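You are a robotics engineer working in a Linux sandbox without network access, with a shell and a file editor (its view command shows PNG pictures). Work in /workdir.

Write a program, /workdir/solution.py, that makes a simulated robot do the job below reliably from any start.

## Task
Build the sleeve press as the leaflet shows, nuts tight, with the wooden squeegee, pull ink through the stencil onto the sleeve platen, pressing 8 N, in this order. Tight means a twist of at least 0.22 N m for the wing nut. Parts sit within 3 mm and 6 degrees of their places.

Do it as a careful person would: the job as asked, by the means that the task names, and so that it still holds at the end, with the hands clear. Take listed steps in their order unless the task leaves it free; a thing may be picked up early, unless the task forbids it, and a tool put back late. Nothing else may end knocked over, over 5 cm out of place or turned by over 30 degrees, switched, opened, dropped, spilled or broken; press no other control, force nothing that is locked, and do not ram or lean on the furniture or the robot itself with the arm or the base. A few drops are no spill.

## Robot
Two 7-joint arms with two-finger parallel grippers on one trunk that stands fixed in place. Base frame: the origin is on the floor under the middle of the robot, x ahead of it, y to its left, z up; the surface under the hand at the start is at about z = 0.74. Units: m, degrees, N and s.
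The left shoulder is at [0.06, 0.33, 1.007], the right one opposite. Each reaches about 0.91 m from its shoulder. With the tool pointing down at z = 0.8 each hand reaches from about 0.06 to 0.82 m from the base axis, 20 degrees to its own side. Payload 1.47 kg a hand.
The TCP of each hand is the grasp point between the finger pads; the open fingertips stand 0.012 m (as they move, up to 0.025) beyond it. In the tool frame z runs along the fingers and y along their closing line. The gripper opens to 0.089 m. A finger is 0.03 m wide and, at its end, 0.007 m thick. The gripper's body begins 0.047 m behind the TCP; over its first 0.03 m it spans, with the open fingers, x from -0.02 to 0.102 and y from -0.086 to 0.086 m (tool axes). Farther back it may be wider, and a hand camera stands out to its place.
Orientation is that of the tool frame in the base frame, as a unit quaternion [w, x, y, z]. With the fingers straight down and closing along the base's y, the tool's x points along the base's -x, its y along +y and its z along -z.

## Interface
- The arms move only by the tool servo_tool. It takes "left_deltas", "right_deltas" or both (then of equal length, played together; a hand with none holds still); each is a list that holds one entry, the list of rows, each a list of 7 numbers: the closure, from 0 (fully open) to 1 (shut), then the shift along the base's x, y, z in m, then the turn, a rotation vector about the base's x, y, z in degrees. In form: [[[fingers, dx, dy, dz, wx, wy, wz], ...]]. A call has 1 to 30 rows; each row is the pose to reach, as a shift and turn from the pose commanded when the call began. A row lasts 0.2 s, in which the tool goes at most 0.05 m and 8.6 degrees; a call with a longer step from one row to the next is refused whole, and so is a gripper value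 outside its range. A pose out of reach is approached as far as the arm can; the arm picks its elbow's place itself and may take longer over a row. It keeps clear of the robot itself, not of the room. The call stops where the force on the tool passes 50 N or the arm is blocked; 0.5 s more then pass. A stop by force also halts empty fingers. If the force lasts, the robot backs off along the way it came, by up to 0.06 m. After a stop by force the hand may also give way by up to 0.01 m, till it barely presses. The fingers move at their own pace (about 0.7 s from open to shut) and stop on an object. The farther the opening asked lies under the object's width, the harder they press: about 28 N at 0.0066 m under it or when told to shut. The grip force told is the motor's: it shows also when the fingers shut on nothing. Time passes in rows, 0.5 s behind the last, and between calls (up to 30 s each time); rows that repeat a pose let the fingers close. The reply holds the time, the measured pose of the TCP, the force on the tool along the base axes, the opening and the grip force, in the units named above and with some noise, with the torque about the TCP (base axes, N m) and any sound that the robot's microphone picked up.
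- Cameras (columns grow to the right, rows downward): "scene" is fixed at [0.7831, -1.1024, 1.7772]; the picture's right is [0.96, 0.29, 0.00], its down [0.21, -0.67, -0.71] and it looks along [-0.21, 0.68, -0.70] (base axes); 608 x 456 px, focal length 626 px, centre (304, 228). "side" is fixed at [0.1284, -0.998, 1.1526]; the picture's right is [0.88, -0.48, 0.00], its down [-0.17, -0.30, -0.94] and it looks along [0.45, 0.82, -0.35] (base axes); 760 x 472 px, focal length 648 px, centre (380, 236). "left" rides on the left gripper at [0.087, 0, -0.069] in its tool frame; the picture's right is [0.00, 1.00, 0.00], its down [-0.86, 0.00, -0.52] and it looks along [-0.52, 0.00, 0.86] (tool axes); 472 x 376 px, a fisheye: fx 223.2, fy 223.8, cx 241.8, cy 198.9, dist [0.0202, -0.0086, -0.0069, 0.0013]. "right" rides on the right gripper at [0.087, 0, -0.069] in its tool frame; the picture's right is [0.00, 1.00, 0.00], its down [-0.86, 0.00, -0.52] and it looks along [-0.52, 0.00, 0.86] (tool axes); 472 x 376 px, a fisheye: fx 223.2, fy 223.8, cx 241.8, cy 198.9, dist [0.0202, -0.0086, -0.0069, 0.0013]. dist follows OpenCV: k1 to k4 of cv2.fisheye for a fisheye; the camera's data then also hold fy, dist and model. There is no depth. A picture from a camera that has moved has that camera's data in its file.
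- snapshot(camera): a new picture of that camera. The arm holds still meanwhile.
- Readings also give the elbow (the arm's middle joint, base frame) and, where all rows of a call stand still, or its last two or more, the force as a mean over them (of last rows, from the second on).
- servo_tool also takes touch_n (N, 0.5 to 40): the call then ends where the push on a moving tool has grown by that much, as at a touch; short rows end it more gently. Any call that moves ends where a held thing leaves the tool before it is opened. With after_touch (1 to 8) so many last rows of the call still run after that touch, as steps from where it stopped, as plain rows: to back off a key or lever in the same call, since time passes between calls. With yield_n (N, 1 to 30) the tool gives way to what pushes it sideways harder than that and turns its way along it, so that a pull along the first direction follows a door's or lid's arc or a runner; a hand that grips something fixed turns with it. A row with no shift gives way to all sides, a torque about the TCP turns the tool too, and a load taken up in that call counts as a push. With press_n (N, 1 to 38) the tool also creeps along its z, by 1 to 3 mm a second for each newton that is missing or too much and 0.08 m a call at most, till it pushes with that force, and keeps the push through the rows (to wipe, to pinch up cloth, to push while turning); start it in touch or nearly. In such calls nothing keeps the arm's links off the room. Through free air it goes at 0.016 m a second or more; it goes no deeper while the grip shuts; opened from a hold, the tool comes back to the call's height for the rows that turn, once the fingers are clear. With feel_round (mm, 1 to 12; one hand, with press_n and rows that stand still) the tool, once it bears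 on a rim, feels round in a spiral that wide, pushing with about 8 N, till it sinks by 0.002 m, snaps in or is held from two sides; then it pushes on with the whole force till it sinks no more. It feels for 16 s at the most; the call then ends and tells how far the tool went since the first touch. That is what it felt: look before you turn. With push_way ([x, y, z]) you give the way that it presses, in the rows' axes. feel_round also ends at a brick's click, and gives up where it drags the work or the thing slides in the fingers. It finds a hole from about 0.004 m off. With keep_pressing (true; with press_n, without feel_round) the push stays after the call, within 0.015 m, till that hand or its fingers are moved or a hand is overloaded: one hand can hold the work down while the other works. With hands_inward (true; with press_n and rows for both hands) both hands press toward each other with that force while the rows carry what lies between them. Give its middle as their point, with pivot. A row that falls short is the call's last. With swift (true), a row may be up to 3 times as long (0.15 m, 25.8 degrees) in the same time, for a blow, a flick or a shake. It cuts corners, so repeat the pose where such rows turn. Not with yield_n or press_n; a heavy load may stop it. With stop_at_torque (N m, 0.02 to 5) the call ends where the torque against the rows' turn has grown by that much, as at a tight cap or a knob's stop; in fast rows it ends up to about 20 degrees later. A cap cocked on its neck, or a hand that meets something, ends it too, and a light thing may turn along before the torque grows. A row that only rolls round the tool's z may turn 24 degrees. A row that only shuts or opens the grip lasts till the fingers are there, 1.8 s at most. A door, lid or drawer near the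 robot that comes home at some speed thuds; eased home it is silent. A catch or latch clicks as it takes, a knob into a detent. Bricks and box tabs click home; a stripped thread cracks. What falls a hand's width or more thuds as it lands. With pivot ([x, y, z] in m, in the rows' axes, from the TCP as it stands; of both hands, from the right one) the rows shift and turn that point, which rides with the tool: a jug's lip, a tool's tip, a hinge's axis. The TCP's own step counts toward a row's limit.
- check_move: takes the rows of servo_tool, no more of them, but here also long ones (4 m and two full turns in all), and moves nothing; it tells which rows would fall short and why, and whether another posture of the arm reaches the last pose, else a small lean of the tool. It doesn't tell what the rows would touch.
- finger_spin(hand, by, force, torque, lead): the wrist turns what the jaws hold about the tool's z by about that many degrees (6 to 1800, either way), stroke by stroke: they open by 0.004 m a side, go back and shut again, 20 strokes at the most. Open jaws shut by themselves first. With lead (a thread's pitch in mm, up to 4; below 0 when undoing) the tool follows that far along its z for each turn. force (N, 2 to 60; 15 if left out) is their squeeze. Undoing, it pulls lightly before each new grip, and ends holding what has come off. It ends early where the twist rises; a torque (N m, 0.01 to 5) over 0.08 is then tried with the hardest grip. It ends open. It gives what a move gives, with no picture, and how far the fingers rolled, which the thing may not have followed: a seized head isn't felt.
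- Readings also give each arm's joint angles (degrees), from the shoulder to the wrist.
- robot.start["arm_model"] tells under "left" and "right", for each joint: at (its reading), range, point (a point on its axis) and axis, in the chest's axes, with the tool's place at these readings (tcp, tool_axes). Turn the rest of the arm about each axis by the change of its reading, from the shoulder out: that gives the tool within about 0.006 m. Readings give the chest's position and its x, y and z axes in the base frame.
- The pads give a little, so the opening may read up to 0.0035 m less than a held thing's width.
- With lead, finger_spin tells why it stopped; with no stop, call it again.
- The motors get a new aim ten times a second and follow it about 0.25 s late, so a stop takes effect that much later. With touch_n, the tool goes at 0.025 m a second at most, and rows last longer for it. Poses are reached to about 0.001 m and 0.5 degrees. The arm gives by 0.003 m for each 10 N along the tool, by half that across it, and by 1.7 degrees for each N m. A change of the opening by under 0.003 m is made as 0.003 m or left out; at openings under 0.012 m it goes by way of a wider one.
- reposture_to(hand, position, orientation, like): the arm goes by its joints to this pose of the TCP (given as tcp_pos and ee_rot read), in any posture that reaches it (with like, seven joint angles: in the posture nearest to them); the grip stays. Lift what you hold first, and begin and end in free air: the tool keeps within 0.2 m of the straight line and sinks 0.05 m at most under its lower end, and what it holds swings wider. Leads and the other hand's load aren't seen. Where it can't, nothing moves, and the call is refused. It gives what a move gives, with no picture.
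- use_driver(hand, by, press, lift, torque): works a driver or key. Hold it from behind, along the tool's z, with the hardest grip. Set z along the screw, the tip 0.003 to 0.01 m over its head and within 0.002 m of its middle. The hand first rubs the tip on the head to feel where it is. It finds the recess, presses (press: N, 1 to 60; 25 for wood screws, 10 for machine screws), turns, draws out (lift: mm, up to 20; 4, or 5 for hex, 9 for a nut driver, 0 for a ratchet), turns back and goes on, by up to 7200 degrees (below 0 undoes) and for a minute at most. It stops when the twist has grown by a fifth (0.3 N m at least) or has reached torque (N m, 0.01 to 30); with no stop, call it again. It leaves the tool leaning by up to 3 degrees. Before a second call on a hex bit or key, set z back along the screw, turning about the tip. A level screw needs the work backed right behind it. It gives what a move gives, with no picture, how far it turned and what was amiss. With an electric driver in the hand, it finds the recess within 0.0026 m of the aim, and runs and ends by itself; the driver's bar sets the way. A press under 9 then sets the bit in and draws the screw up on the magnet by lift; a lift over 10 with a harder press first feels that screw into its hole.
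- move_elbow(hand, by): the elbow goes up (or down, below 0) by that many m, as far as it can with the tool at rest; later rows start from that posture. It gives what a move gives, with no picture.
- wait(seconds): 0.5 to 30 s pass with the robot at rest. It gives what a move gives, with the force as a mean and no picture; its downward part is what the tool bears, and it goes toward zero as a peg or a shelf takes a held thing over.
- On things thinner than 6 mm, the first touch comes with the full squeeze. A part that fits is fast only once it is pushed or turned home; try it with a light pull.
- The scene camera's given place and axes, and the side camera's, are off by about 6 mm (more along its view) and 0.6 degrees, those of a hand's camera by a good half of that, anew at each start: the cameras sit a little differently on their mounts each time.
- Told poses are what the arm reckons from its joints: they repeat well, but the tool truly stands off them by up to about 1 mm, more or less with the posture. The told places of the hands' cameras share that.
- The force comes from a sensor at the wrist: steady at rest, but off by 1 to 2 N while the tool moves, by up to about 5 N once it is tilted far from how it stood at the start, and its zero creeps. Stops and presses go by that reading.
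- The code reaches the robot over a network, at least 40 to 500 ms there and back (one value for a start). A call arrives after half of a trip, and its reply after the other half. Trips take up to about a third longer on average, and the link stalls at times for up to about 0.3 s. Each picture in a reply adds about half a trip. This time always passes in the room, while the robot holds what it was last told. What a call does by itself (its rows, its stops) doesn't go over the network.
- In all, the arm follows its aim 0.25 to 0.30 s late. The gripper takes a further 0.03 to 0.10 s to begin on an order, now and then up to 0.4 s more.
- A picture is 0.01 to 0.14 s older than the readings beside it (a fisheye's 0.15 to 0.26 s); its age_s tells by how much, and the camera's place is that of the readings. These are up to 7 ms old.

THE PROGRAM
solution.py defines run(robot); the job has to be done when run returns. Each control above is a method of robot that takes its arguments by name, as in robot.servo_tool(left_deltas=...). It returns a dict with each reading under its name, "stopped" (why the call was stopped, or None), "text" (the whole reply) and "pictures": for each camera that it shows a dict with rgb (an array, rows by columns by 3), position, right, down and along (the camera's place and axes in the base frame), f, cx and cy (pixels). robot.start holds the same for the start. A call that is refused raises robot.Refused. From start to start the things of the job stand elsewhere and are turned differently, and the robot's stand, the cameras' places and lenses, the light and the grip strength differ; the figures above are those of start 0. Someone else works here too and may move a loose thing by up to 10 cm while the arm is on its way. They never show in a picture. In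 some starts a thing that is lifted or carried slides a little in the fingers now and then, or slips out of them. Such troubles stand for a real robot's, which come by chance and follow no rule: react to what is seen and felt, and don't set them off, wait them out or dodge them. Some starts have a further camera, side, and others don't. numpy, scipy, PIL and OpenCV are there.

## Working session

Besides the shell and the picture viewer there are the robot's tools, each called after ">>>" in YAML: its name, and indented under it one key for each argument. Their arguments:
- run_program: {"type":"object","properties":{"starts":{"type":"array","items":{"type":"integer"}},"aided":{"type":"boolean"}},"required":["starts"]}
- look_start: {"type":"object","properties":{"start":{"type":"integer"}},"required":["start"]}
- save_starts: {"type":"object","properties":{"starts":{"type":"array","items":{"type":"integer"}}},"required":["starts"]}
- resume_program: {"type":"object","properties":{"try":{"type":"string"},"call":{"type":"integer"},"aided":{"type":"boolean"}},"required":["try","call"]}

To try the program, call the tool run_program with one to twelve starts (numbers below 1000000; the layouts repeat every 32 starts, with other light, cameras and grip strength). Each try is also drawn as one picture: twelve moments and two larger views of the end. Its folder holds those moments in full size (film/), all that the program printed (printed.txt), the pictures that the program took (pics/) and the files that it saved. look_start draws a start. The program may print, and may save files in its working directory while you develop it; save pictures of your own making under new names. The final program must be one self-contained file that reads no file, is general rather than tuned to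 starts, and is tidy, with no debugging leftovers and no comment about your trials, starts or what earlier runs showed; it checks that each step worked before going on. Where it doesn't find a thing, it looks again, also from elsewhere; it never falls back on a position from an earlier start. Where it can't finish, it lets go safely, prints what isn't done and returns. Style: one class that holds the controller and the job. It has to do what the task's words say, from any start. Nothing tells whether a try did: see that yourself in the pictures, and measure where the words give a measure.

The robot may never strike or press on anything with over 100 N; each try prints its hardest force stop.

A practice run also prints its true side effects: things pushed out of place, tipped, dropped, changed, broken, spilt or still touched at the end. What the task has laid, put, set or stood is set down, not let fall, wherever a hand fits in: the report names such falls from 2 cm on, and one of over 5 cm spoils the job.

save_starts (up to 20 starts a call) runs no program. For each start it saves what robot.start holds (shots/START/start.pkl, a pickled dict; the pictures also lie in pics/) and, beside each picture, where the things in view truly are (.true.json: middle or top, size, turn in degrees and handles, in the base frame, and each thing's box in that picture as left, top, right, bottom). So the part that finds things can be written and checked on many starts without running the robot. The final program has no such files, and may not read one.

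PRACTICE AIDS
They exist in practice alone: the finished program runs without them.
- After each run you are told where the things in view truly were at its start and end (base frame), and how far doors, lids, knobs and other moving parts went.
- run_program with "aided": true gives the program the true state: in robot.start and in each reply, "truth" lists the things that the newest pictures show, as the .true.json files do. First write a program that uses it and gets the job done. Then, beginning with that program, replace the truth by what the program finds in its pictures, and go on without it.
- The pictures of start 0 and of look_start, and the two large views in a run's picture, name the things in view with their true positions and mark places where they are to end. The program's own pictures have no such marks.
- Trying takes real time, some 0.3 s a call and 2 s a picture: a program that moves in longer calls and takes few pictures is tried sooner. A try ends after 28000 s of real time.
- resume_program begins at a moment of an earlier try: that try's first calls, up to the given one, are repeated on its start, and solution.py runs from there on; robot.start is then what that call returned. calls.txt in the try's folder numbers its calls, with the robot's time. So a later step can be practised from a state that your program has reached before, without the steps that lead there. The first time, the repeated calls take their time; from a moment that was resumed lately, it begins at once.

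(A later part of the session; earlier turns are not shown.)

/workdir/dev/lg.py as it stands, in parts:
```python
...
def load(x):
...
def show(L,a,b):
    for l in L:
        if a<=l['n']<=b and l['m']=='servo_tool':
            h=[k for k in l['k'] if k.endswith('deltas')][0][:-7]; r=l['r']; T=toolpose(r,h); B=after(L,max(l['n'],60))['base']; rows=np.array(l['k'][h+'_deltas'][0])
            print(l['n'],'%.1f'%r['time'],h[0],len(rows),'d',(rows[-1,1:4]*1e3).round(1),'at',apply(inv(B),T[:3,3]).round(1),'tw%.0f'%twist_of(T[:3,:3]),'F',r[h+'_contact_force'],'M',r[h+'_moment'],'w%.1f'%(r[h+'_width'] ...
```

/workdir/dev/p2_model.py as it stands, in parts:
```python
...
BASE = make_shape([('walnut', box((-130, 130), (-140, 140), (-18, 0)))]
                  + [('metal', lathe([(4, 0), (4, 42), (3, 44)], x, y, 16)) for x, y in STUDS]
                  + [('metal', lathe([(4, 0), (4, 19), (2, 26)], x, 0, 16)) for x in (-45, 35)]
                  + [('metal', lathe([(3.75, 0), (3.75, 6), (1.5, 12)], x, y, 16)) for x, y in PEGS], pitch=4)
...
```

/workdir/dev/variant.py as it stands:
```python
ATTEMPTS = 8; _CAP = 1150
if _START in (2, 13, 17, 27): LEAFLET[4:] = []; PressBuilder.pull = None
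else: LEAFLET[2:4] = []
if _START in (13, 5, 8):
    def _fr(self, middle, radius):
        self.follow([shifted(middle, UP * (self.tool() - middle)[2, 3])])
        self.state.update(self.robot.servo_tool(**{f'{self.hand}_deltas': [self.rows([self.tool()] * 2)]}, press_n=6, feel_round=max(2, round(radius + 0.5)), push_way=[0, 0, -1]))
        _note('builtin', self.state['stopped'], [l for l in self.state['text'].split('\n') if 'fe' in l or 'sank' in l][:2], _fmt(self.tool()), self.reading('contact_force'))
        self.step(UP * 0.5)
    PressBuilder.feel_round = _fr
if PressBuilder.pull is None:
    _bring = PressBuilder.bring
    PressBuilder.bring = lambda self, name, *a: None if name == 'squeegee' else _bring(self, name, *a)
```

>>> run_program:
  starts: [2,13,17,27,0,5,8,10,20,21]
  aided: true

```text
start 2: the program ran to its end; ended at 797 s after 476 calls; force stops 0; side effects: none; picture: runs/026_start2/film.png
truly, at the start (base frame, m): rail spacer middle [0.412, -0.309, 0.761], turned 129.0 degrees; rail washer middle [0.481, -0.305, 0.762], turned -90.0 degrees; rail spacer middle [0.348, -0.376, 0.761], turned -163.0 degrees; rail washer middle [0.481, -0.361, 0.762], turned -90.0 degrees; register rail middle [0.546, -0.245, 0.762], turned -90.0 degrees; platen riser middle [0.421, -0.237, 0.761], turned -90.0 degrees; sleeve platen middle [0.429, -0.162, 0.758], turned 82.0 degrees; sleeve screen middle [0.465, 0.415, 0.769], turned -90.0 degrees; wing nut middle [0.407, -0.366, 0.76], turned -42.0 degrees; screen pad middle [0.232, 0.448, 0.755], turned 174.0 degrees; wing nut middle [0.26, -0.16, 0.76], turned -127.0 degrees; screen pad middle [0.3, 0.576, 0.755], turned -99.0 degrees; register fork middle [0.298, 0.371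, 0.76], turned -170.0 degrees; wooden squeegee middle [0.331, 0.253, 0.789], turned 46.0 degrees; press base middle [0.421, 0.06, 0.783], turned -90.0 degrees; press board middle [0.421, 0.06, 0.755], turned -90.0 degrees
truly, at the end (base frame, m): rail spacer middle [0.526, -0.046, 0.779], turned 141.0 degrees; rail washer middle [0.526, -0.044, 0.802], turned -90.0 degrees; rail spacer middle [0.526, 0.165, 0.779], turned -158.0 degrees; rail washer middle [0.526, 0.165, 0.801], turned -89.0 degrees; register rail middle [0.526, 0.061, 0.798], turned -90.0 degrees; platen riser middle [0.421, -0.237, 0.761], turned -90.0 degrees; sleeve platen middle [0.429, -0.162, 0.758], turned 82.0 degrees; sleeve screen middle [0.465, 0.415, 0.769], turned -90.0 degrees; wing nut middle [0.526, 0.165, 0.813], turned 162.0 degrees; screen pad middle [0.232, 0.448, 0.755], turned 174.0 degrees; wing nut middle [0.526, -0.045, 0.813], turned -127.0 degrees; screen pad middle [0.3, 0.576, 0.755], turned -99.0 degrees; register fork middle [0.298, 0.371, 0.76], turned -170.0 degrees; wooden squeegee middle [0.331, 0.253, 0.789], turned 46.0 degrees; red t-shirt middle [0.46, -0.637, 0.766], its own corners (two of the hem, then the upper outer ends) [[0.452, -0.655, 0.741], [0.511, -0.621, 0.741], [0.547, -0.599, 0.745], [0.387, -0.703, 0.741]], the middle of its top edge [0.575, -0.637, 0.741], 24% lying open
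nut tightened with 0.63 N m
nut tightened with 0.48 N m
t=797 calls=476 pics=74 cpu=24 mem=268

start 13: the program ran to its end; ended at 1019 s after 534 calls; force stops 0; side effects: none; picture: runs/026_start13/film.png
truly, at the start (base frame, m): rail spacer middle [0.41, -0.036, 0.761], turned 5.0 degrees; rail washer middle [0.631, -0.255, 0.762], turned -90.0 degrees; rail spacer middle [0.761, -0.278, 0.749], turned 104.0 degrees; rail washer middle [0.631, -0.311, 0.762], turned -90.0 degrees; register rail middle [0.696, -0.195, 0.762], turned -90.0 degrees; platen riser middle [0.571, -0.187, 0.761], turned -90.0 degrees; sleeve platen middle [0.571, -0.098, 0.758], turned -90.0 degrees; sleeve screen middle [0.615, 0.465, 0.769], turned -90.0 degrees; wing nut middle [0.525, -0.234, 0.76], turned -18.0 degrees; screen pad middle [0.56, 0.317, 0.767], turned -147.0 degrees; wing nut middle [0.527, -0.298, 0.76], turned 59.0 degrees; screen pad middle [0.465, 0.32, 0.767], turned -23.0 degrees; register fork middle [0.385, 0.544, 0.751], turned 87.0 degrees; wooden squeegee middle [0.611, 0.32, 0.789], turned -90.0 degrees; press base middle [0.571, 0.11, 0.783], turned -90.0 degrees; press board middle [0.571, 0.11, 0.755], turned -90.0 degrees
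truly, at the end (base frame, m): rail washer middle [0.676, 0.005, 0.802], turned -86.0 degrees; rail spacer middle [0.665, -0.016, 0.779], turned 92.0 degrees; rail washer middle [0.676, 0.215, 0.801], turned -60.0 degrees; register rail middle [0.676, 0.109, 0.798], turned -90.0 degrees; platen riser middle [0.571, -0.187, 0.761], turned -90.0 degrees; sleeve platen middle [0.571, -0.098, 0.758], turned -90.0 degrees; sleeve screen middle [0.615, 0.465, 0.769], turned -90.0 degrees; wing nut middle [0.675, 0.215, 0.813], turned 69.0 degrees; screen pad middle [0.561, 0.314, 0.767], turned -71.0 degrees; wing nut middle [0.675, 0.005, 0.813], turned 84.0 degrees; screen pad middle [0.465, 0.321, 0.767], turned 50.0 degrees; register fork middle [0.385, 0.544, 0.751], turned 87.0 degrees; wooden squeegee middle [0.611, 0.32, 0.789], turned -90.0 degrees; red t-shirt middle [0.61, -0.587, 0.766], its own corners (two of the hem, then the upper outer ends) [[0.602, -0.605, 0.741], [0.661, -0.571, 0.741], [0.697, -0.549, 0.745], [0.537, -0.653, 0.741]], the middle of its top edge [0.725, -0.587, 0.741], 24% lying open
nut tightened with 0.54 N m
nut: the grip missed
nut tightened with 0.66 N m
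t=1019 calls=534 pics=87 cpu=24 mem=269

start 17: the program ran to its end; ended at 1057 s after 541 calls; force stops 0; side effects: none; picture: runs/026_start17/film.png
truly, at the start (base frame, m): rail spacer middle [0.528, -0.431, 0.761], turned -115.0 degrees; rail washer middle [0.681, -0.455, 0.762], turned -90.0 degrees; rail spacer middle [0.476, -0.45, 0.761], turned 6.0 degrees; rail washer middle [0.681, -0.511, 0.762], turned -90.0 degrees; register rail middle [0.746, -0.395, 0.762], turned -90.0 degrees; platen riser middle [0.621, -0.387, 0.761], turned -90.0 degrees; sleeve platen middle [0.621, -0.298, 0.758], turned -90.0 degrees; sleeve screen middle [0.665, 0.265, 0.769], turned -90.0 degrees; wing nut middle [0.555, -0.507, 0.76], turned 156.0 degrees; screen pad middle [0.516, 0.158, 0.767], turned -63.0 degrees; wing nut middle [0.452, -0.521, 0.752], turned 69.0 degrees; screen pad middle [0.578, 0.139, 0.767], turned 41.0 degrees; register fork middle [0.472, 0.248, 0.76], turned -123.0 degrees; wooden squeegee middle [0.64, 0.079, 0.789], turned -2.0 degrees; press base middle [0.621, -0.09, 0.783], turned -90.0 degrees; press board middle [0.621, -0.09, 0.755], turned -90.0 degrees
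truly, at the end (base frame, m): rail spacer middle [0.726, -0.193, 0.779], turned -115.0 degrees; rail washer middle [0.726, -0.194, 0.801], turned -94.0 degrees; rail spacer middle [0.726, 0.016, 0.779], turned 46.0 degrees; rail washer middle [0.68, -0.51, 0.762], turned -102.0 degrees; register rail middle [0.726, -0.088, 0.798], turned 90.0 degrees; platen riser middle [0.622, -0.386, 0.761], turned -90.0 degrees; sleeve platen middle [0.622, -0.297, 0.758], turned -90.0 degrees; sleeve screen middle [0.665, 0.266, 0.769], turned -90.0 degrees; wing nut middle [0.558, -0.507, 0.76], turned 156.0 degrees; screen pad middle [0.519, 0.16, 0.767], turned 18.0 degrees; wing nut middle [0.451, -0.524, 0.749], turned 67.0 degrees; screen pad middle [0.58, 0.138, 0.767], turned -47.0 degrees; register fork middle [0.472, 0.249, 0.76], turned -123.0 degrees; wooden squeegee middle [0.64, 0.08, 0.789], turned -2.0 degrees
washer: it does not go down
washer: it does not go down
washer: it does not go down
washer: it does not go down
washer: it does not go down
washer: it does not go down
washer: it does not go down
washer: it does not go down
Gave up: the washer does not get into its place. Not done: fitting the washer, fitting the nut, printing.
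t=1057 calls=541 pics=93 cpu=24 mem=269

start 27: the program ran to its end; ended at 848 s after 513 calls; force stops 0; side effects: none; picture: runs/026_start27/film.png
truly, at the start (base frame, m): rail spacer middle [0.273, -0.287, 0.761], turned -152.0 degrees; rail washer middle [0.481, -0.455, 0.762], turned -90.0 degrees; rail spacer middle [0.246, -0.357, 0.749], turned -90.0 degrees; rail washer middle [0.481, -0.511, 0.762], turned -90.0 degrees; register rail middle [0.64, -0.411, 0.759], turned 149.0 degrees; platen riser middle [0.414, -0.331, 0.761], turned 94.0 degrees; sleeve platen middle [0.267, -0.517, 0.758], turned 7.0 degrees; sleeve screen middle [0.465, 0.265, 0.769], turned -90.0 degrees; wing nut middle [0.424, -0.527, 0.76], turned 140.0 degrees; screen pad middle [0.312, 0.342, 0.767], turned -107.0 degrees; wing nut middle [0.472, -0.281, 0.76], turned 18.0 degrees; screen pad middle [0.28, 0.085, 0.767], turned 78.0 degrees; register fork middle [0.257, 0.222, 0.758], turned 165.0 degrees; wooden squeegee middle [0.384, 0.127, 0.789], turned 24.0 degrees; press base middle [0.421, -0.09, 0.783], turned -90.0 degrees; press board middle [0.421, -0.09, 0.755], turned -90.0 degrees
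truly, at the end (base frame, m): rail spacer middle [0.526, 0.015, 0.779], turned -164.0 degrees; rail washer middle [0.526, -0.194, 0.801], turned -89.0 degrees; rail spacer middle [0.526, -0.194, 0.779], turned -94.0 degrees; rail washer middle [0.525, 0.016, 0.801], turned -89.0 degrees; register rail middle [0.526, -0.089, 0.798], turned -90.0 degrees; platen riser middle [0.414, -0.331, 0.761], turned 94.0 degrees; sleeve platen middle [0.267, -0.517, 0.758], turned 7.0 degrees; sleeve screen middle [0.465, 0.265, 0.769], turned -90.0 degrees; wing nut middle [0.525, 0.015, 0.813], turned -14.0 degrees; screen pad middle [0.314, 0.341, 0.767], turned -25.0 degrees; wing nut middle [0.525, -0.195, 0.813], turned 163.0 degrees; screen pad middle [0.279, 0.085, 0.767], turned 170.0 degrees; register fork middle [0.255, 0.222, 0.758], turned 163.0 degrees; wooden squeegee middle [0.384, 0.127, 0.789], turned 24.0 degrees
rail: stopped in row 6 (right hand): the held thing left the tool; the commanded pose is now the measured one
nut tightened with 0.41 N m
nut tightened with 0.41 N m
t=848 calls=513 pics=93 cpu=27 mem=269

start 0: the program ran to its end; ended at 1151 s after 669 calls; force stops 0; side effects: none; picture: runs/026_start0/film.png
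truly, at the start (base frame, m): rail spacer middle [0.388, -0.295, 0.761], turned 10.0 degrees; rail washer middle [0.581, -0.455, 0.762], turned -90.0 degrees; rail spacer middle [0.38, -0.399, 0.761], turned -22.0 degrees; rail washer middle [0.581, -0.511, 0.762], turned -90.0 degrees; register rail middle [0.745, -0.399, 0.759], turned -22.0 degrees; platen riser middle [0.521, -0.387, 0.761], turned -90.0 degrees; sleeve platen middle [0.521, -0.298, 0.758], turned -90.0 degrees; sleeve screen middle [0.565, 0.265, 0.769], turned -90.0 degrees; wing nut middle [0.529, -0.522, 0.76], turned -140.0 degrees; screen pad middle [0.355, -0.048, 0.767], turned 102.0 degrees; wing nut middle [0.387, -0.482, 0.76], turned 144.0 degrees; screen pad middle [0.372, 0.152, 0.767], turned -39.0 degrees; register fork middle [0.381, 0.296, 0.76], turned -54.0 degrees; wooden squeegee middle [0.477, 0.139, 0.789], turned 23.0 degrees; press base middle [0.521, -0.09, 0.783], turned -90.0 degrees; press board middle [0.521, -0.09, 0.755], turned -90.0 degrees
truly, at the end (base frame, m): rail spacer middle [0.627, -0.194, 0.779], turned 23.0 degrees; rail washer middle [0.582, -0.454, 0.762], turned -90.0 degrees; rail spacer middle [0.627, 0.016, 0.779], turned -22.0 degrees; rail washer middle [0.582, -0.51, 0.762], turned -90.0 degrees; register rail middle [0.599, -0.085, 0.787], turned 90.0 degrees; platen riser middle [0.518, -0.089, 0.779], turned -91.0 degrees; sleeve platen middle [0.523, -0.296, 0.758], turned -90.0 degrees; sleeve screen middle [0.565, 0.265, 0.769], turned -90.0 degrees; wing nut middle [0.531, -0.52, 0.76], turned -140.0 degrees; screen pad middle [0.357, -0.045, 0.767], turned 66.0 degrees; wing nut middle [0.389, -0.483, 0.76], turned 144.0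 degrees; screen pad middle [0.373, 0.153, 0.767], turned 41.0 degrees; register fork middle [0.587, -0.085, 0.78], turned 90.0 degrees; wooden squeegee middle [0.477, 0.139, 0.789], turned 23.0 degrees; press base middle [0.522, -0.089, 0.783], turned -90.0 degrees; press board middle [0.521, -0.09, 0.755], turned -90.0 degrees
fork: it does not go down
fork: stopped in row 29 (left hand): the held thing left the tool; the commanded pose is now the measured one
riser: something is in the way
riser: something is in the way
riser: something is in the way
riser: something is in the way
riser: something is in the way
riser: something is in the way
riser: something is in the way
platen: it does not go down
platen: something is in the way
stopped 'cap'
t=1151 calls=670 pics=132 cpu=35 mem=269

start 5: the program ran to its end; ended at 1153 s after 552 calls; force stops 0; side effects: none; picture: runs/026_start5/film.png
truly, at the start (base frame, m): rail spacer middle [0.59, -0.42, 0.761], turned 124.0 degrees; rail washer middle [0.631, -0.405, 0.762], turned -90.0 degrees; rail spacer middle [0.409, -0.33, 0.761], turned -76.0 degrees; rail washer middle [0.631, -0.461, 0.762], turned -90.0 degrees; register rail middle [0.696, -0.345, 0.762], turned -90.0 degrees; platen riser middle [0.571, -0.337, 0.761], turned -90.0 degrees; sleeve platen middle [0.571, -0.248, 0.758], turned -90.0 degrees; sleeve screen middle [0.615, 0.315, 0.769], turned -90.0 degrees; wing nut middle [0.41, -0.389, 0.76], turned 139.0 degrees; screen pad middle [0.427, 0.133, 0.767], turned -19.0 degrees; wing nut middle [0.492, -0.487, 0.76], turned 150.0 degrees; screen pad middle [0.405, 0.357, 0.767], turned -64.0 degrees; register fork middle [0.403, 0.237, 0.758], turned -165.0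 degrees; wooden squeegee middle [0.536, 0.145, 0.789], turned 148.0 degrees; press base middle [0.571, -0.04, 0.783], turned -90.0 degrees; press board middle [0.571, -0.04, 0.755], turned -90.0 degrees
truly, at the end (base frame, m): rail spacer middle [0.668, 0.061, 0.779], turned 119.0 degrees; rail washer middle [0.632, -0.405, 0.762], turned -90.0 degrees; rail spacer middle [0.659, -0.149, 0.779], turned -73.0 degrees; rail washer middle [0.632, -0.461, 0.762], turned -90.0 degrees; register rail middle [0.664, -0.044, 0.798], turned -93.0 degrees; platen riser middle [0.555, -0.039, 0.779], turned -93.0 degrees; sleeve platen middle [0.554, -0.037, 0.798], turned -88.0 degrees; sleeve screen middle [0.619, 0.316, 0.769], turned -90.0 degrees; wing nut middle [0.41, -0.389, 0.76], turned 139.0 degrees; screen pad middle [0.447, -0.089, 0.792], turned -73.0 degrees; wing nut middle [0.492, -0.487, 0.76], turned 150.0 degrees; screen pad middle [0.506, 0.033, 0.785], turned -50.0 degrees; register fork middle [0.664, -0.044, 0.812], turned -92.0 degrees; wooden squeegee middle [0.536, 0.145, 0.789], turned 148.0 degrees; press base middle [0.56, -0.039, 0.783], turned -93.0 degrees; press board middle [0.571, -0.04, 0.755], turned -90.0 degrees
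screen: it does not go down
screen: it does not go down
stopped 'cap'
t=1152 calls=553 pics=101 cpu=28 mem=268

start 8: the program ran to its end; ended at 1151 s after 638 calls; force stops 0; side effects: none; picture: runs/026_start8/film.png
truly, at the start (base frame, m): rail spacer middle [0.499, -0.426, 0.761], turned -132.0 degrees; rail washer middle [0.631, -0.355, 0.762], turned -90.0 degrees; rail spacer middle [0.518, -0.334, 0.761], turned -163.0 degrees; rail washer middle [0.631, -0.411, 0.762], turned -90.0 degrees; register rail middle [0.758, -0.269, 0.761], turned 3.0 degrees; platen riser middle [0.423, -0.359, 0.761], turned 173.0 degrees; sleeve platen middle [0.498, -0.203, 0.758], turned 88.0 degrees; sleeve screen middle [0.615, 0.365, 0.769], turned -90.0 degrees; wing nut middle [0.57, -0.313, 0.76], turned -50.0 degrees; screen pad middle [0.408, 0.288, 0.767], turned -170.0 degrees; wing nut middle [0.616, -0.169, 0.76], turned 154.0 degrees; screen pad middle [0.477, 0.395, 0.767], turned -116.0 degrees; register fork middle [0.432, 0.208, 0.76], turned -90.0 degrees; wooden squeegee middle [0.611, 0.22, 0.789], turned -90.0 degrees; press base middle [0.571, 0.01, 0.783], turned -90.0 degrees; press board middle [0.571, 0.01, 0.755], turned -90.0 degrees
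truly, at the end (base frame, m): rail spacer middle [0.65, 0.12, 0.779], turned -104.0 degrees; rail washer middle [0.631, -0.355, 0.762], turned -90.0 degrees; rail spacer middle [0.648, -0.091, 0.779], turned -153.0 degrees; rail washer middle [0.631, -0.411, 0.762], turned -90.0 degrees; register rail middle [0.65, 0.014, 0.798], turned 89.0 degrees; platen riser middle [0.541, 0.016, 0.779], turned 90.0 degrees; sleeve platen middle [0.541, 0.016, 0.793], turned 89.0 degrees; sleeve screen middle [0.571, 0.015, 0.814], turned -90.0 degrees; wing nut middle [0.572, -0.315, 0.76], turned -50.0 degrees; screen pad middle [0.435, -0.038, 0.792], turned -84.0 degrees; wing nut middle [0.618, -0.17, 0.76], turned 154.0 degrees; screen pad middle [0.436, 0.072, 0.792], turned -79.0 degrees; register fork middle [0.732, 0.017, 0.76], turned 89.0 degrees; wooden squeegee middle [0.611, 0.22, 0.789], turned -88.0 degrees; press base middle [0.546, 0.016, 0.783], turned -91.0 degrees; press board middle [0.571, 0.01, 0.755], turned -90.0 degrees
pad: it had to be pushed free first
squeegee: the blade does not meet the stencil
squeegee: the blade does not meet the stencil
squeegee: the blade does not meet the stencil
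stopped 'cap'
t=1151 calls=639 pics=123 cpu=35 mem=269

start 10: the program ran to its end; ended at 1153 s after 608 calls; force stops 0; side effects: none; picture: runs/026_start10/film.png
truly, at the start (base frame, m): rail spacer middle [0.481, -0.234, 0.761], turned 65.0 degrees; rail washer middle [0.681, -0.405, 0.762], turned -90.0 degrees; rail spacer middle [0.436, -0.033, 0.749], turned 86.0 degrees; rail washer middle [0.681, -0.461, 0.762], turned -90.0 degrees; register rail middle [0.746, -0.345, 0.762], turned -90.0 degrees; platen riser middle [0.468, -0.343, 0.761], turned -26.0 degrees; sleeve platen middle [0.621, -0.248, 0.758], turned -90.0 degrees; sleeve screen middle [0.665, 0.315, 0.769], turned -90.0 degrees; wing nut middle [0.464, -0.443, 0.76], turned -35.0 degrees; screen pad middle [0.604, 0.142, 0.767], turned 0.0 degrees; wing nut middle [0.625, -0.359, 0.76], turned -72.0 degrees; screen pad middle [0.507, 0.201, 0.767], turned -89.0 degrees; register fork middle [0.457, 0.38, 0.758], turned 174.0 degrees; wooden squeegee middle [0.661, 0.17, 0.789], turned -90.0 degrees; press base middle [0.621, -0.04, 0.783], turned -90.0 degrees; press board middle [0.621, -0.04, 0.755], turned -90.0 degrees
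truly, at the end (base frame, m): rail spacer middle [0.715, 0.059, 0.779], turned 61.0 degrees; rail washer middle [0.681, -0.405, 0.762], turned -90.0 degrees; rail spacer middle [0.703, -0.15, 0.779], turned -39.0 degrees; rail washer middle [0.682, -0.461, 0.762], turned -90.0 degrees; register rail middle [0.709, -0.046, 0.798], turned 86.0 degrees; platen riser middle [0.601, -0.04, 0.779], turned -93.0 degrees; sleeve platen middle [0.6, -0.039, 0.793], turned -94.0 degrees; sleeve screen middle [0.665, 0.315, 0.769], turned -90.0 degrees; wing nut middle [0.466, -0.444, 0.76], turned -35.0 degrees; screen pad middle [0.493, -0.088, 0.792], turned 97.0 degrees; wing nut middle [0.626, -0.362, 0.76], turned -72.0 degrees; screen pad middle [0.53, 0.165, 0.773], turned -103.0 degrees; register fork middle [0.709, -0.046, 0.812], turned 86.0 degrees; wooden squeegee middle [0.661, 0.17, 0.789], turned -90.0 degrees; press base middle [0.606, -0.039, 0.783], turned -93.0 degrees; press board middle [0.621, -0.04, 0.755], turned -90.0 degrees
rail: it does not go down
pad: it does not go down
pad: it does not go down
stopped 'cap'
t=1153 calls=609 pics=113 cpu=32 mem=269

start 20: the program ran to its end; ended at 1151 s after 801 calls; force stops 0; side effects: sp screen is still touched; picture: runs/026_start20/film.png
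truly, at the start (base frame, m): rail spacer middle [0.524, -0.381, 0.761], turned 165.0 degrees; rail washer middle [0.531, -0.455, 0.762], turned -90.0 degrees; rail spacer middle [0.316, -0.41, 0.761], turned -78.0 degrees; rail washer middle [0.531, -0.511, 0.762], turned -90.0 degrees; register rail middle [0.596, -0.395, 0.762], turned -90.0 degrees; platen riser middle [0.385, -0.492, 0.761], turned 7.0 degrees; sleeve platen middle [0.471, -0.298, 0.758], turned -90.0 degrees; sleeve screen middle [0.515, 0.265, 0.769], turned -90.0 degrees; wing nut middle [0.387, -0.396, 0.76], turned -91.0 degrees; screen pad middle [0.342, 0.184, 0.767], turned -4.0 degrees; wing nut middle [0.313, -0.533, 0.76], turned 158.0 degrees; screen pad middle [0.399, 0.138, 0.767], turned 80.0 degrees; register fork middle [0.32, 0.338, 0.76], turned -66.0 degrees; wooden squeegee middle [0.511, 0.12, 0.789], turned -90.0 degrees; press base middle [0.471, -0.09, 0.783], turned -90.0 degrees; press board middle [0.471, -0.09, 0.755], turned -90.0 degrees
truly, at the end (base frame, m): rail spacer middle [0.547, -0.189, 0.779], turned 157.0 degrees; rail washer middle [0.531, -0.455, 0.762], turned -90.0 degrees; rail spacer middle [0.552, 0.021, 0.779], turned -74.0 degrees; rail washer middle [0.531, -0.511, 0.762], turned -90.0 degrees; register rail middle [0.551, -0.084, 0.798], turned -92.0 degrees; platen riser middle [0.442, -0.081, 0.779], turned 88.0 degrees; sleeve platen middle [0.441, -0.081, 0.793], turned -92.0 degrees; sleeve screen middle [0.462, -0.08, 0.824], turned -92.0 degrees; wing nut middle [0.387, -0.398, 0.76], turned -91.0 degrees; screen pad middle [0.338, -0.023, 0.792], turned -124.0 degrees; wing nut middle [0.311, -0.532, 0.759], turned 158.0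 degrees; screen pad middle [0.335, -0.133, 0.792], turned -118.0 degrees; register fork middle [0.551, -0.084, 0.812], turned 89.0 degrees; wooden squeegee middle [0.511, 0.12, 0.789], turned -90.0 degrees; press base middle [0.446, -0.081, 0.783], turned -91.0 degrees; press board middle [0.471, -0.09, 0.755], turned -90.0 degrees
fork: it had to be pushed free first
pad: it had to be pushed free first
pad: it had to be pushed free first
pad: it does not go down
screen: something is in the way
screen: something is in the way
screen: something is in the way
screen: it does not go down
screen: something is in the way
stopped 'cap'
t=1151 calls=802 pics=146 cpu=43 mem=269

start 21: the program ran to its end; ended at 1151 s after 637 calls; force stops 0; side effects: none; picture: runs/026_start21/film.png
truly, at the start (base frame, m): rail spacer middle [0.597, -0.248, 0.761], turned -141.0 degrees; rail washer middle [0.631, -0.305, 0.762], turned -90.0 degrees; rail spacer middle [0.409, -0.019, 0.761], turned -76.0 degrees; rail washer middle [0.631, -0.361, 0.762], turned -90.0 degrees; register rail middle [0.696, -0.245, 0.762], turned -90.0 degrees; platen riser middle [0.52, -0.359, 0.761], turned -83.0 degrees; sleeve platen middle [0.571, -0.148, 0.758], turned -90.0 degrees; sleeve screen middle [0.615, 0.415, 0.769], turned -90.0 degrees; wing nut middle [0.413, -0.366, 0.758], turned 45.0 degrees; screen pad middle [0.493, 0.249, 0.767], turned -83.0 degrees; wing nut middle [0.539, -0.302, 0.76], turned -161.0 degrees; screen pad middle [0.518, 0.304, 0.767], turned -171.0 degrees; register fork middle [0.435, 0.45, 0.76], turned 160.0 degrees; wooden squeegee middle [0.562, 0.245, 0.789], turned 41.0 degrees; press base middle [0.571, 0.06, 0.783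], turned -90.0 degrees; press board middle [0.571, 0.06, 0.755], turned -90.0 degrees
truly, at the end (base frame, m): rail spacer middle [0.661, -0.048, 0.779], turned -137.0 degrees; rail washer middle [0.632, -0.305, 0.762], turned -90.0 degrees; rail spacer middle [0.666, 0.162, 0.779], turned -82.0 degrees; rail washer middle [0.632, -0.361, 0.762], turned -90.0 degrees; register rail middle [0.665, 0.058, 0.798], turned -91.0 degrees; platen riser middle [0.556, 0.061, 0.779], turned -92.0 degrees; sleeve platen middle [0.556, 0.061, 0.793], turned -91.0 degrees; sleeve screen middle [0.615, 0.417, 0.769], turned -90.0 degrees; wing nut middle [0.413, -0.366, 0.758], turned 45.0 degrees; screen pad middle [0.489, 0.16, 0.785], turned 136.0 degrees; wing nut middle [0.537, -0.303, 0.76], turned -161.0 degrees; screen pad middle [0.449, 0.008, 0.792], turned 165.0 degrees; register fork middle [0.665, 0.058, 0.812], turned 89.0 degrees; wooden squeegee middle [0.593, 0.229, 0.782], turned 36.0 degrees; press board middle [0.571, 0.06, 0.755], turned -90.0 degrees; press base middle [0.56, 0.06, 0.783], turned -91.0 degrees
pad: it had to be pushed free first
pad: it had to be pushed free first
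pad: it does not go down
screen: something is in the way
screen: it does not go down
stopped 'cap'
t=1151 calls=638 pics=117 cpu=34 mem=269
```

```bash
cd /workdir
grep -n "sight_base moved\|click\|insert <\|!!" runs/026_start21/trace.txt | cut -c1-150 | tail -42
```

```text
35: 131.4 #69  insert <104.6 105.0 28.5|0> 44 2.5
40: 156.7 #82    refine sight_base moved [-0.2  0.3 -0. ] turn [ 0.  -0.   0.1] sup 0.73 vs press base [-0.5  0.9 -0.2] t0
51: 182.7 #97   refine sight_base moved [-0.5 -1.2  0. ] turn [ 0. -0.  0.] sup 0.74 vs press base [-1.  -0.3 -0.2] t0
53: 182.7 #97  insert <105.1 -105.0 28.5|0> 44 2.5
60: 213.2 #112    refine sight_base moved [ 0.2 -0.  -0. ] turn [ 0. -0.  0.] sup 0.73 vs press base [-0.8 -0.3 -0.2] t0
71: 239.1 #127   refine sight_base moved [ 0.9 -0.4 -0. ] turn [ 0.  -0.   0.2] sup 0.75 vs press base [ 0.  -0.8 -0.2] t0
73: 239.1 #127  insert <105.0 -24.9 46.3|14> 26 3
92: 325.3 #171    refine sight_base moved [ 0.3  0.3 -0. ] turn [ 0. -0. -0.] sup 0.70 vs press base [-0.7 -1.4 -0.2] t0
120: 403.2 #213   refine sight_base moved [-0.4  1.6  0. ] turn [ 0.   0.  -0.1] sup 0.72 vs press base [-1.1  0.2 -0.2] t0
122: 403.2 #213  insert <105.0 -0.1 58.5|0> 9 6.5
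126: 413.6 #219  click fork<105.0 -0.0 33.5|0> t0 <105.0 -0.0 30.0|0>
128: 432.1 #231  = click -> None F [ 0.  -0.2  6.8] M-0.01 w30.7 cpu0.0
130: 439.1 #237    refine sight_base moved [0.3 0.1 0. ] turn [ 0. -0. -0.] sup 0.78 vs press base [-0.8  0.3 -0.2] t0
141: 465.6 #252   refine sight_base moved [-1.  -1.1 -0. ] turn [-0.  -0.  -0.1] sup 0.72 vs press base [-1.8 -0.9 -0.2] t0
143: 465.6 #252  insert <-4.8 0.0 26.9|0> 26 2.5
148: 485.3 #263    refine sight_base moved [ 1.6 -0.1 -0. ] turn [ 0.  -0.   0.2] sup 0.70 vs press base [-0.3 -0.9 -0.2] t0
159: 506.1 #277   refine sight_base moved [-1.6  0.2 -0. ] turn [ 0.  -0.  -0.2] sup 0.79 vs press base [-1.9 -0.7 -0.2] t0
161: 506.1 #277  insert <-5.8 0.0 41.2|0> 9 2.5
166: 527.5 #291    refine sight_base moved [ 0.7  0.1 -0. ] turn [ 0.  -0.   0.1] sup 0.71 vs press base [-1.2 -0.6 -0.2] t0
177: 546.1 #301  !! plan it had to be pushed free first
204: 616.3 #343   refine sight_base moved [0.4 1.2 0. ] turn [0.  0.  0.1] sup 0.67 vs press base [-0.8  0.6 -0.2] t0
206: 616.3 #343  insert <-110.5 -54.5 33.3|0> 12 9
210: 628.9 #349  click pad<-109.7 -55.3 1.3|0> t0 <-109.7 -55.3 -0.0|0>
212: 653.7 #369  = click -> None F [ 3.4 -5.5  1.5] M-0.06 w29.6 cpu0.1
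214: 660.5 #375    refine sight_base moved [-0.4 -0.9  0. ] turn [ 0.   0.  -1.8] sup 0.42 vs press base [10.8  0.8 -0.2] t0
225: 679.2 #386  !! plan it had to be pushed free first
266: 794.2 #449   refine sight_base moved [ 2.   0.1 -0. ] turn [ 0.  -0.   0.1] sup 0.51 vs press base [12.8  0.8 -0.2] t0
268: 794.2 #449  insert <-109.8 55.1 33.3|0> 12 9
279: 856.5 #471  !! insert it does not go down
294: 896.9 #497   refine sight_base moved [ 0.7 -0.  -0. ] turn [ 0. -0.  0.] sup 0.52 vs press base [13.6  0.8 -0.2] t0
296: 896.9 #497  insert <-110.2 54.8 33.3|0> 12 9
308: 952.1 #524  click pad<-106.0 60.9 0.0|1> t1 <-106.0 60.9 -0.0|0>
311: 991.7 #559  = click -> None F [ 6.  -2.3  9.7] M-0.05 w29.6 cpu0.1
313: 998.5 #565    refine sight_base moved [ 0.3 -0.1 -0. ] turn [ 0. -0. -0.] sup 0.52 vs press base [13.9  0.7 -0.2] t0
324:1022.0 #579   refine sight_base moved [-1.5  0.   0. ] turn [-0.   0.   0.1] sup 0.69 vs press base [12.4  0.7 -0.2] t0
326:1022.0 #579  insert <-4.7 -66.0 58.5|0> 13 3
328:1026.7 #582  !! insert something is in the way
343:1068.2 #608   refine sight_base moved [-0.8 -0.2  0. ] turn [ 0.   0.  -0.3] sup 0.63 vs press base [11.6  0.5 -0.2] t0
345:1068.2 #608  insert <-4.8 66.0 58.5|0> 13 3
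356:1136.7 #631  !! insert it does not go down
362:1151.2 #638   !! inspect 'cap'
363:1151.2 #638  !! find 'cap'
```

```bash
cd /workdir; for d in runs/026_*; do echo $d $(stat -c '%y' $d/solution.py | cut -c12-19) $(ls -t --time-style=full-iso -l $d/pics | tail -1 | awk '{print substr($7,1,8)}') $(stat -c '%y' $d/trace.txt | cut -c12-19) $(tail -1 $d/printed.txt); done; for d in runs/025_*; do echo $d $(stat -c '%y' $d/solution.py | cut -c12-19) $(stat -c '%y' $d/trace.txt | cut -c12-19) $(tail -1 $d/printed.txt); done; nproc; uptime; cd dev; python - <<'E'
from lg import *
r,L=load('026_start21'); show(L,344,371)
E
```

```text
runs/026_start0 02:57:55 00:00:00 03:37:49 t=1151 calls=670 pics=132 cpu=35 mem=269
runs/026_start10 02:56:56 00:00:00 03:35:11 t=1153 calls=609 pics=113 cpu=32 mem=269
runs/026_start13 02:56:55 00:00:00 03:30:56 t=1019 calls=534 pics=87 cpu=24 mem=269
runs/026_start17 02:57:23 00:00:00 04:09:02 t=1057 calls=541 pics=93 cpu=24 mem=269
runs/026_start2 02:57:28 00:00:00 03:23:14 t=797 calls=476 pics=74 cpu=24 mem=268
runs/026_start20 02:57:23 00:00:00 03:39:27 t=1151 calls=802 pics=146 cpu=43 mem=269
runs/026_start21 02:57:55 00:00:00 03:38:59 t=1151 calls=638 pics=117 cpu=34 mem=269
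runs/026_start27 02:56:50 00:00:00 03:25:07 t=848 calls=513 pics=93 cpu=27 mem=269
runs/026_start5 02:56:57 00:00:00 03:43:15 t=1152 calls=553 pics=101 cpu=28 mem=268
runs/026_start8 02:57:30 00:00:00 03:34:06 t=1151 calls=639 pics=123 cpu=35 mem=269
runs/025_start0 01:33:00 02:18:50 t=1451 calls=792 pics=146 cpu=65 mem=269
runs/025_start13 01:32:59 02:10:29 t=1393 calls=728 pics=132 cpu=36 mem=269
runs/025_start19 01:33:26 02:04:42 t=1077 calls=606 pics=110 cpu=35 mem=269
runs/025_start2 01:33:00 02:22:10 t=1698 calls=1020 pics=184 cpu=79 mem=270
runs/025_start20 01:33:18 02:06:57 t=1176 calls=746 pics=153 cpu=60 mem=268
runs/025_start27 01:32:56 02:14:02 t=1152 calls=775 pics=104 cpu=33 mem=269
2
 06:07:43 up 10:16,  0 users,  load average: 0.00, 0.00, 0.00
344 617.7 l 1 d [-24.5 -24.   -0.5] at [-109.8  -54.1  104.8] tw-45 F [0.3, 0.2, -0.1] M [-0.01, 0.04, -0.01] w29.6 q7 0  []
345 620.6 l 2 d [ -0.6  -0.4 -53.5] at [-110.8  -55.6   50.9] tw-45 F [0.3, 0.1, 0.3] M [-0.02, 0.06, 0.01] w29.6 q7 3  []
346 621.6 l 1 d [ 0.3  1.1 -0.6] at [-111.   -53.9   51. ] tw-45 F [0.3, -0.1, 0.2] M [0.0, 0.06, 0.0] w29.6 q7 2  []
347 625.9 l 17 d [  0.    0.  -20.2] at [-110.3  -54.7   34.6] tw-45 F [0.0, -0.2, 1.2] M [0.03, 0.02, 0.0] w29.6 q7 3 stopped in row 17 (left hand): the force on t []
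348 627.5 l 4 d [ 0.   0.  -3.8] at [-110.2  -54.9   34.6] tw-45 F [0.1, -0.1, 0.8] M [0.01, 0.01, 0.0] w29.6 q7 3 stopped in row 4 (left hand): the force on th []
349 628.9 l 2 d [0. 0. 0.] at [-110.2  -54.9   34.6] tw-45 F [0.0, 0.0, 0.4] M [0.0, 0.02, 0.0] w39.2 q7 3  []
350 630.6 l 5 d [ 0.   0.  62.9] at [-110.8  -54.1   97.2] tw-45 F [0.6, -0.1, 0.2] M [0.02, 0.11, -0.01] w29.6 q7 0  []
351 632.6 l 6 d [ 1.2 -1.2  0.3] at [-109.3  -56.4   97.4] tw1 F [0.4, -0.2, 0.3] M [0.01, 0.08, -0.01] w29.6 q7 44  []
352 634.6 l 1 d [ -0.3   1.1 -30. ] at [-110.5  -54.5   67.4] tw0 F [0.2, -0.1, 0.2] M [0.01, 0.05, -0.01] w29.6 q7 45  []
353 638.2 l 14 d [  0.9  -0.8 -14. ] at [-109.1  -55.1   54.2] tw0 F [0.4, -0.2, 0.3] M [0.02, 0.08, 0.0] w29.6 q7 45  []
354 639.2 l 1 d [ 0.   0.  -1.5] at [-109.1  -55.4   52.1] tw0 F [0.2, 0.0, 0.3] M [-0.01, 0.05, 0.0] w29.6 q7 45  []
355 640.1 l 1 d [-0.   0.  -1.5] at [-109.   -55.2   51.1] tw0 F [0.6, -0.2, 0.5] M [0.02, 0.1, 0.0] w29.6 q7 45  []
356 641.1 l 1 d [ 0.   0.  -1.5] at [-109.1  -55.2   49.9] tw0 F [0.5, -0.4, 0.4] M [0.05, 0.09, -0.01] w29.6 q7 45  []
357 642.0 l 1 d [ 0.  -0.  -1.5] at [-109.2  -55.    47.7] tw0 F [0.2, -0.2, 0.5] M [0.02, 0.04, 0.0] w29.6 q7 45  []
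358 643.0 l 1 d [-0.   0.  -1.5] at [-109.   -55.1   46.7] tw0 F [0.2, -0.3, 0.4] M [0.04, 0.04, 0.0] w29.6 q7 45  []
359 644.0 l 1 d [-0.  -0.  -1.5] at [-109.2  -55.2   44.4] tw0 F [0.2, -0.1, 0.0] M [0.01, 0.06, 0.0] w29.6 q7 45  []
360 645.0 l 1 d [-0.   0.  -1.5] at [-109.2  -55.4   44.3] tw0 F [-0.6, 0.2, 2.3] M [0.03, 0.1, -0.01] w29.6 q7 45  []
361 645.9 l 1 d [-0.1  0.1 -1.5] at [-109.6  -55.8   43.7] tw0 F [-1.1, 0.6, 4.2] M [0.0, 0.16, -0.01] w29.6 q7 45  []
362 646.9 l 1 d [-0.2  0.1 -1.5] at [-109.6  -55.8   43.5] tw0 F [-2.6, 0.4, 6.7] M [0.04, 0.18, 0.0] w29.6 q7 45  []
363 647.8 l 1 d [-0.4  0.1 -1.5] at [-109.8  -55.9   43.3] tw0 F [-2.7, 2.0, 8.7] M [0.08, 0.21, -0.01] w29.6 q7 45  []
364 648.8 l 1 d [-0.5  0.3 -1.5] at [-109.9  -55.5   43.1] tw0 F [-3.1, 2.2, 11.5] M [0.11, 0.2, -0.01] w29.6 q7 45  []
365 649.8 l 1 d [-0.5  0.4 -1.5] at [-110.1  -55.4   42.8] tw0 F [-4.3, 2.1, 13.5] M [0.09, 0.28, 0.0] w29.6 q7 45  []
366 650.8 l 1 d [-0.7  0.3 -1.5] at [-110.6  -55.3   42.6] tw0 F [-3.0, 2.4, 14.1] M [0.12, 0.23, -0.01] w29.6 q7 45  []
367 651.8 l 1 d [-0.5  0.4 -1.5] at [-110.9  -55.1   42.1] tw0 F [-4.4, 2.2, 16.2] M [0.11, 0.28, 0.0] w29.6 q7 45  []
368 652.7 l 1 d [-0.7  0.4 -1.5] at [-111.5  -55.2   34.2] tw0 F [2.6, -3.8, 2.6] M [0.08, 0.08, -0.02] w29.6 q7 46  ['snap']
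369 653.7 l 1 d [0.  0.  0.9] at [-111.6  -55.2   34.2] tw0 F [3.4, -5.5, 1.5] M [0.22, 0.09, -0.06] w29.6 q7 46  []
370 655.5 l 5 d [ 0.   0.  63.5] at [-112.8  -49.5   91.9] tw0 F [3.8, 2.0, -15.1] M [0.2, 0.19, -0.09] w29.6 q7 43  []
371 657.2 l 5 d [0.  0.  5.9] at [-112.3  -53.3  102. ] tw0 F [0.5, -0.2, 0.4] M [0.02, 0.09, -0.01] w88.8 q7 43  []
```

```bash
cd /workdir; cat > dev/tr.sh <<'E'
# tr.sh run from to : compact trace
awk -v a=$2 -v b=$3 '$1>=a && $1<=b' /workdir/runs/$1/trace.txt | grep -v "= find\|= sight_base\| find \|= inspect\| plan [a-z]*<" | sed 's/-> None //; s/cpu[0-9.]*//; s/\[ */[/g; s/  */ /g' | cut -c1-${4:-140}
E
grep -n "insert <\|!!" runs/026_start0/trace.txt | sed -n 1,9p | cut -c1-100; t=$(grep "insert <" runs/026_start0/trace.txt | sed -n 4p | awk '{print $1}'); bash dev/tr.sh 026_start0 $(echo "$t-25" | bc) $(echo "$t+85" | bc)
```

```text
35: 123.5 #69  insert <105.5 -105.0 28.5|0> 44 2.5
53: 167.3 #95  insert <105.0 105.0 28.5|0> 44 2.5
78: 241.0 #138  insert <105.0 -19.9 44.7|0> 26 3
102: 313.5 #183  insert <103.6 0.0 56.6|7> 9 6.5
113: 373.4 #204  !! insert it does not go down
129: 427.5 #228  !! set_down stopped in row 29 (left hand): the held thing left the tool; the comman
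170: 543.4 #290  insert <102.8 -0.0 56.6|7> 9 6.5
191: 610.8 #342  insert <-4.6 0.0 26.9|0> 26 2.5
193: 615.4 #344  !! insert something is in the way
bash: bc: command not found
bash: bc: command not found
```

```bash
cd /workdir; t=$(grep "insert <" runs/026_start17/trace.txt | sed -n 4p | awk '{print int($1)}'); bash dev/tr.sh 026_start17 $((t-25)) $((t+130))
```

```text
 286.8 #152 refine sight_base moved [-0. 0. 0.] turn [-0. -0. -0.] sup 0.67 vs press base [-0.9 0.5 -0.7] t0
 286.8 #152 refine confirm moved [0.7 0.9 1.3] turn [-0. 1.2 -0.1] sup 0.58 vs register rail [-0.1 0.7 1.1] t0
 286.8 #153 = plan -> plan(grasp(right w24 l0 g0) fit><105.0 -105.0 54.0|0> c1.7) F [-0.3 0.4 0.1] M0.00 w88.7 
 286.8 #153 pick washer<59.8 -365.2 -9.0|0> t0 grasp(right w24 l0 g0)
 293.7 #157 refine pick moved [0.1 0.3 2. ] turn [-0. 0. -0.2] sup 0.71 vs rail washer [0.2 0.8 1.8] t0
 301.5 #160 = descend <59.9 -364.8 15.0|0> -> 0.2 F [-0.4 0.1 -0.3] M0.00 w33.5 <60.7 -364.1 15.2|0>
 302.8 #161 = grip 14 F [-0.5 0.2 -0.3] M-0.01 w24.0 <60.7 -364.1 15.4|0>
 309.2 #166 refine sight_base moved [-0.3 0.4 0. ] turn [0. -0. -0.1] sup 0.70 vs press base [-1.2 0.9 -0.7] t0
 309.2 #166 insert <105.8 -105.0 54.0|0> 14 3.5
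 313.8 #169 = descend <105.8 -105.0 74.0|0> 0 -> 0.0 F [-0.8 0.2 0. ] M-0.01 w24.0 <106.1 -105.2 74.0|0>
 320.9 #172 = sink 820.8 [0. 0.3 0.2] -> 825.2 F [-0.1 0.9 0. ] M0.01 w24.0 <106.4 -105.0 55.9|0>
 322.3 #173 = grip 33 F [-0.4 0.9 -0.4] M0.00 w32.8 <106.4 -105.0 55.9|0>
 324.2 #174 confirm washer<105.0 -105.0 30.0|0> t0
 327.6 #178 refine sight_base moved [0. 0.4 0. ] turn [0. 0. 0.1] sup 0.68 vs press base [-1.2 1.2 -0.7] t0
 327.6 #178 refine confirm moved [0.4 0.1 1.9] turn [-0.6 2.2 0. ] sup 0.78 vs rail washer [-0.5 0.7 0.7] t1
 327.6 #179 = plan -> plan(grasp(right w24 l14 g0) fit><99.8 103.6 54.0|14> c3.4) F [-0.5 0.7 -0.3] M0.00 w88.7 
 327.6 #179 pick washer<60.3 -422.2 -8.9|0> t0 grasp(right w24 l14 g0)
 334.9 #183 refine pick moved [-0.3 0.6 1.4] turn [-0. -0. 0.1] sup 0.54 vs rail washer [0. 0.7 1.2] t0
 342.9 #186 = descend <61.3 -416.5 15.1|14> -> 0.3 F [-0.6 0.3 -0.2] M0.02 w32.8 <61.1 -416.7 15.3|14>
 344.3 #187 = grip 14 F [-0.5 0.2 -0.3] M0.00 w23.2 <61.0 -416.6 15.2|14>
 354.8 #192 refine sight_base moved [0.3 -1.1 0. ] turn [-0. -0. 0.2] sup 0.49 vs press base [-0.9 0.1 -0.7] t0
 354.8 #192 insert <100.0 103.7 54.0|14> 14 3.5
 360.8 #195 = descend <100.0 103.7 74.0|14> 0 -> 0.5 F [-0.2 0.5 -0.6] M-0.03 w23.2 <100.1 103.8 74.5|14>
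 367.6 #198 = sink 820.8 [-0.3 0.2 -0.6] -> 828.2 F [-0.4 0.4 0.8] M-0.03 w22.7 <100.1 104.1 58.9|14>
 373.8 #200 = feel_round <100.1 104.1 58.9|14> 1.3 F [-0.1 0.5 2.8] M-0.03 w22.5 <99.6 103.4 58.7|14>
 375.4 #201 = sink 820.8 [-0.3 0.2 -0.6] -> 828.0 F [0.2 0. 1.1] M-0.01 w22.5 <99.8 103.6 58.7|14>
 381.5 #203 = feel_round <100.1 104.1 58.9|14> 1.7 F [-1.3 0.7 2.7] M-0.03 w22.5 <99.8 103.0 58.6|14>
 383.2 #204 = sink 820.8 [-0.3 0.2 -0.6] -> 827.9 F [-0.6 0.3 1.4] M0.00 w22.5 <100.0 103.2 58.6|14>
 389.4 #206 = feel_round <100.1 104.1 58.9|14> 2.1 F [-2.5 -0.3 3.5] M0.00 w22.5 <100.4 102.7 58.8|15>
 392.2 #208 = sink 820.8 [-0.3 0.2 -0.6] -> 828.1 F [-1.8 0.4 1.1] M-0.02 w22.5 <100.3 102.5 58.8|15>
 398.6 #210 = feel_round <100.1 104.1 58.9|14> 2.5 F [-4. -1.8 2.9] M0.00 w22.5 <101.0 103.6 58.6|14>
 401.1 #212 = sink 820.8 [-0.3 0.2 -0.6] -> 828.0 F [-3.3 -1.3 2.3] M-0.01 w22.5 <101.0 103.6 58.7|14>
 401.1 #212 !! insert it does not go down
 401.1 #212 recover
 414.1 #216 = descend <59.6 -415.6 12.2|14> 9 -> 3.1 F [-0.4 0.3 0.1] M0.02 w22.5 <59.9 -415.4 15.3|14>
 415.5 #217 = grip 33 F [-0.7 0.3 -0.2] M0.02 w32.5 <59.9 -415.4 15.3|14>
 417.5 #218 inspect washer<58.7 -420.4 -8.7|0> t0
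 425.5 #224 locate washer ['<58.4 -420.7 -9.0|0> 0.86+0.67']
 425.5 #225 = plan -> plan(grasp(right w24 l14 g0) fit><99.8 103.6 54.0|14> c3.5) F [-0.5 0.3 0. ] M-0.01 w88.7 
 425.5 #225 pick washer<58.4 -420.7 -9.0|0> t0 grasp(right w24 l14 g0)
 431.1 #229 refine pick moved [-0.1 0. 1.7] turn [0. -0. -0.1] sup 0.74 vs rail washer [-0.2 0.7 1.5] t0
 439.0 #232 = descend <53.0 -421.9 15.1|14> -> 0.7 F [-0.6 0.3 0.1] M-0.03 w33.3 <53.1 -422.7 15.7|14>
```

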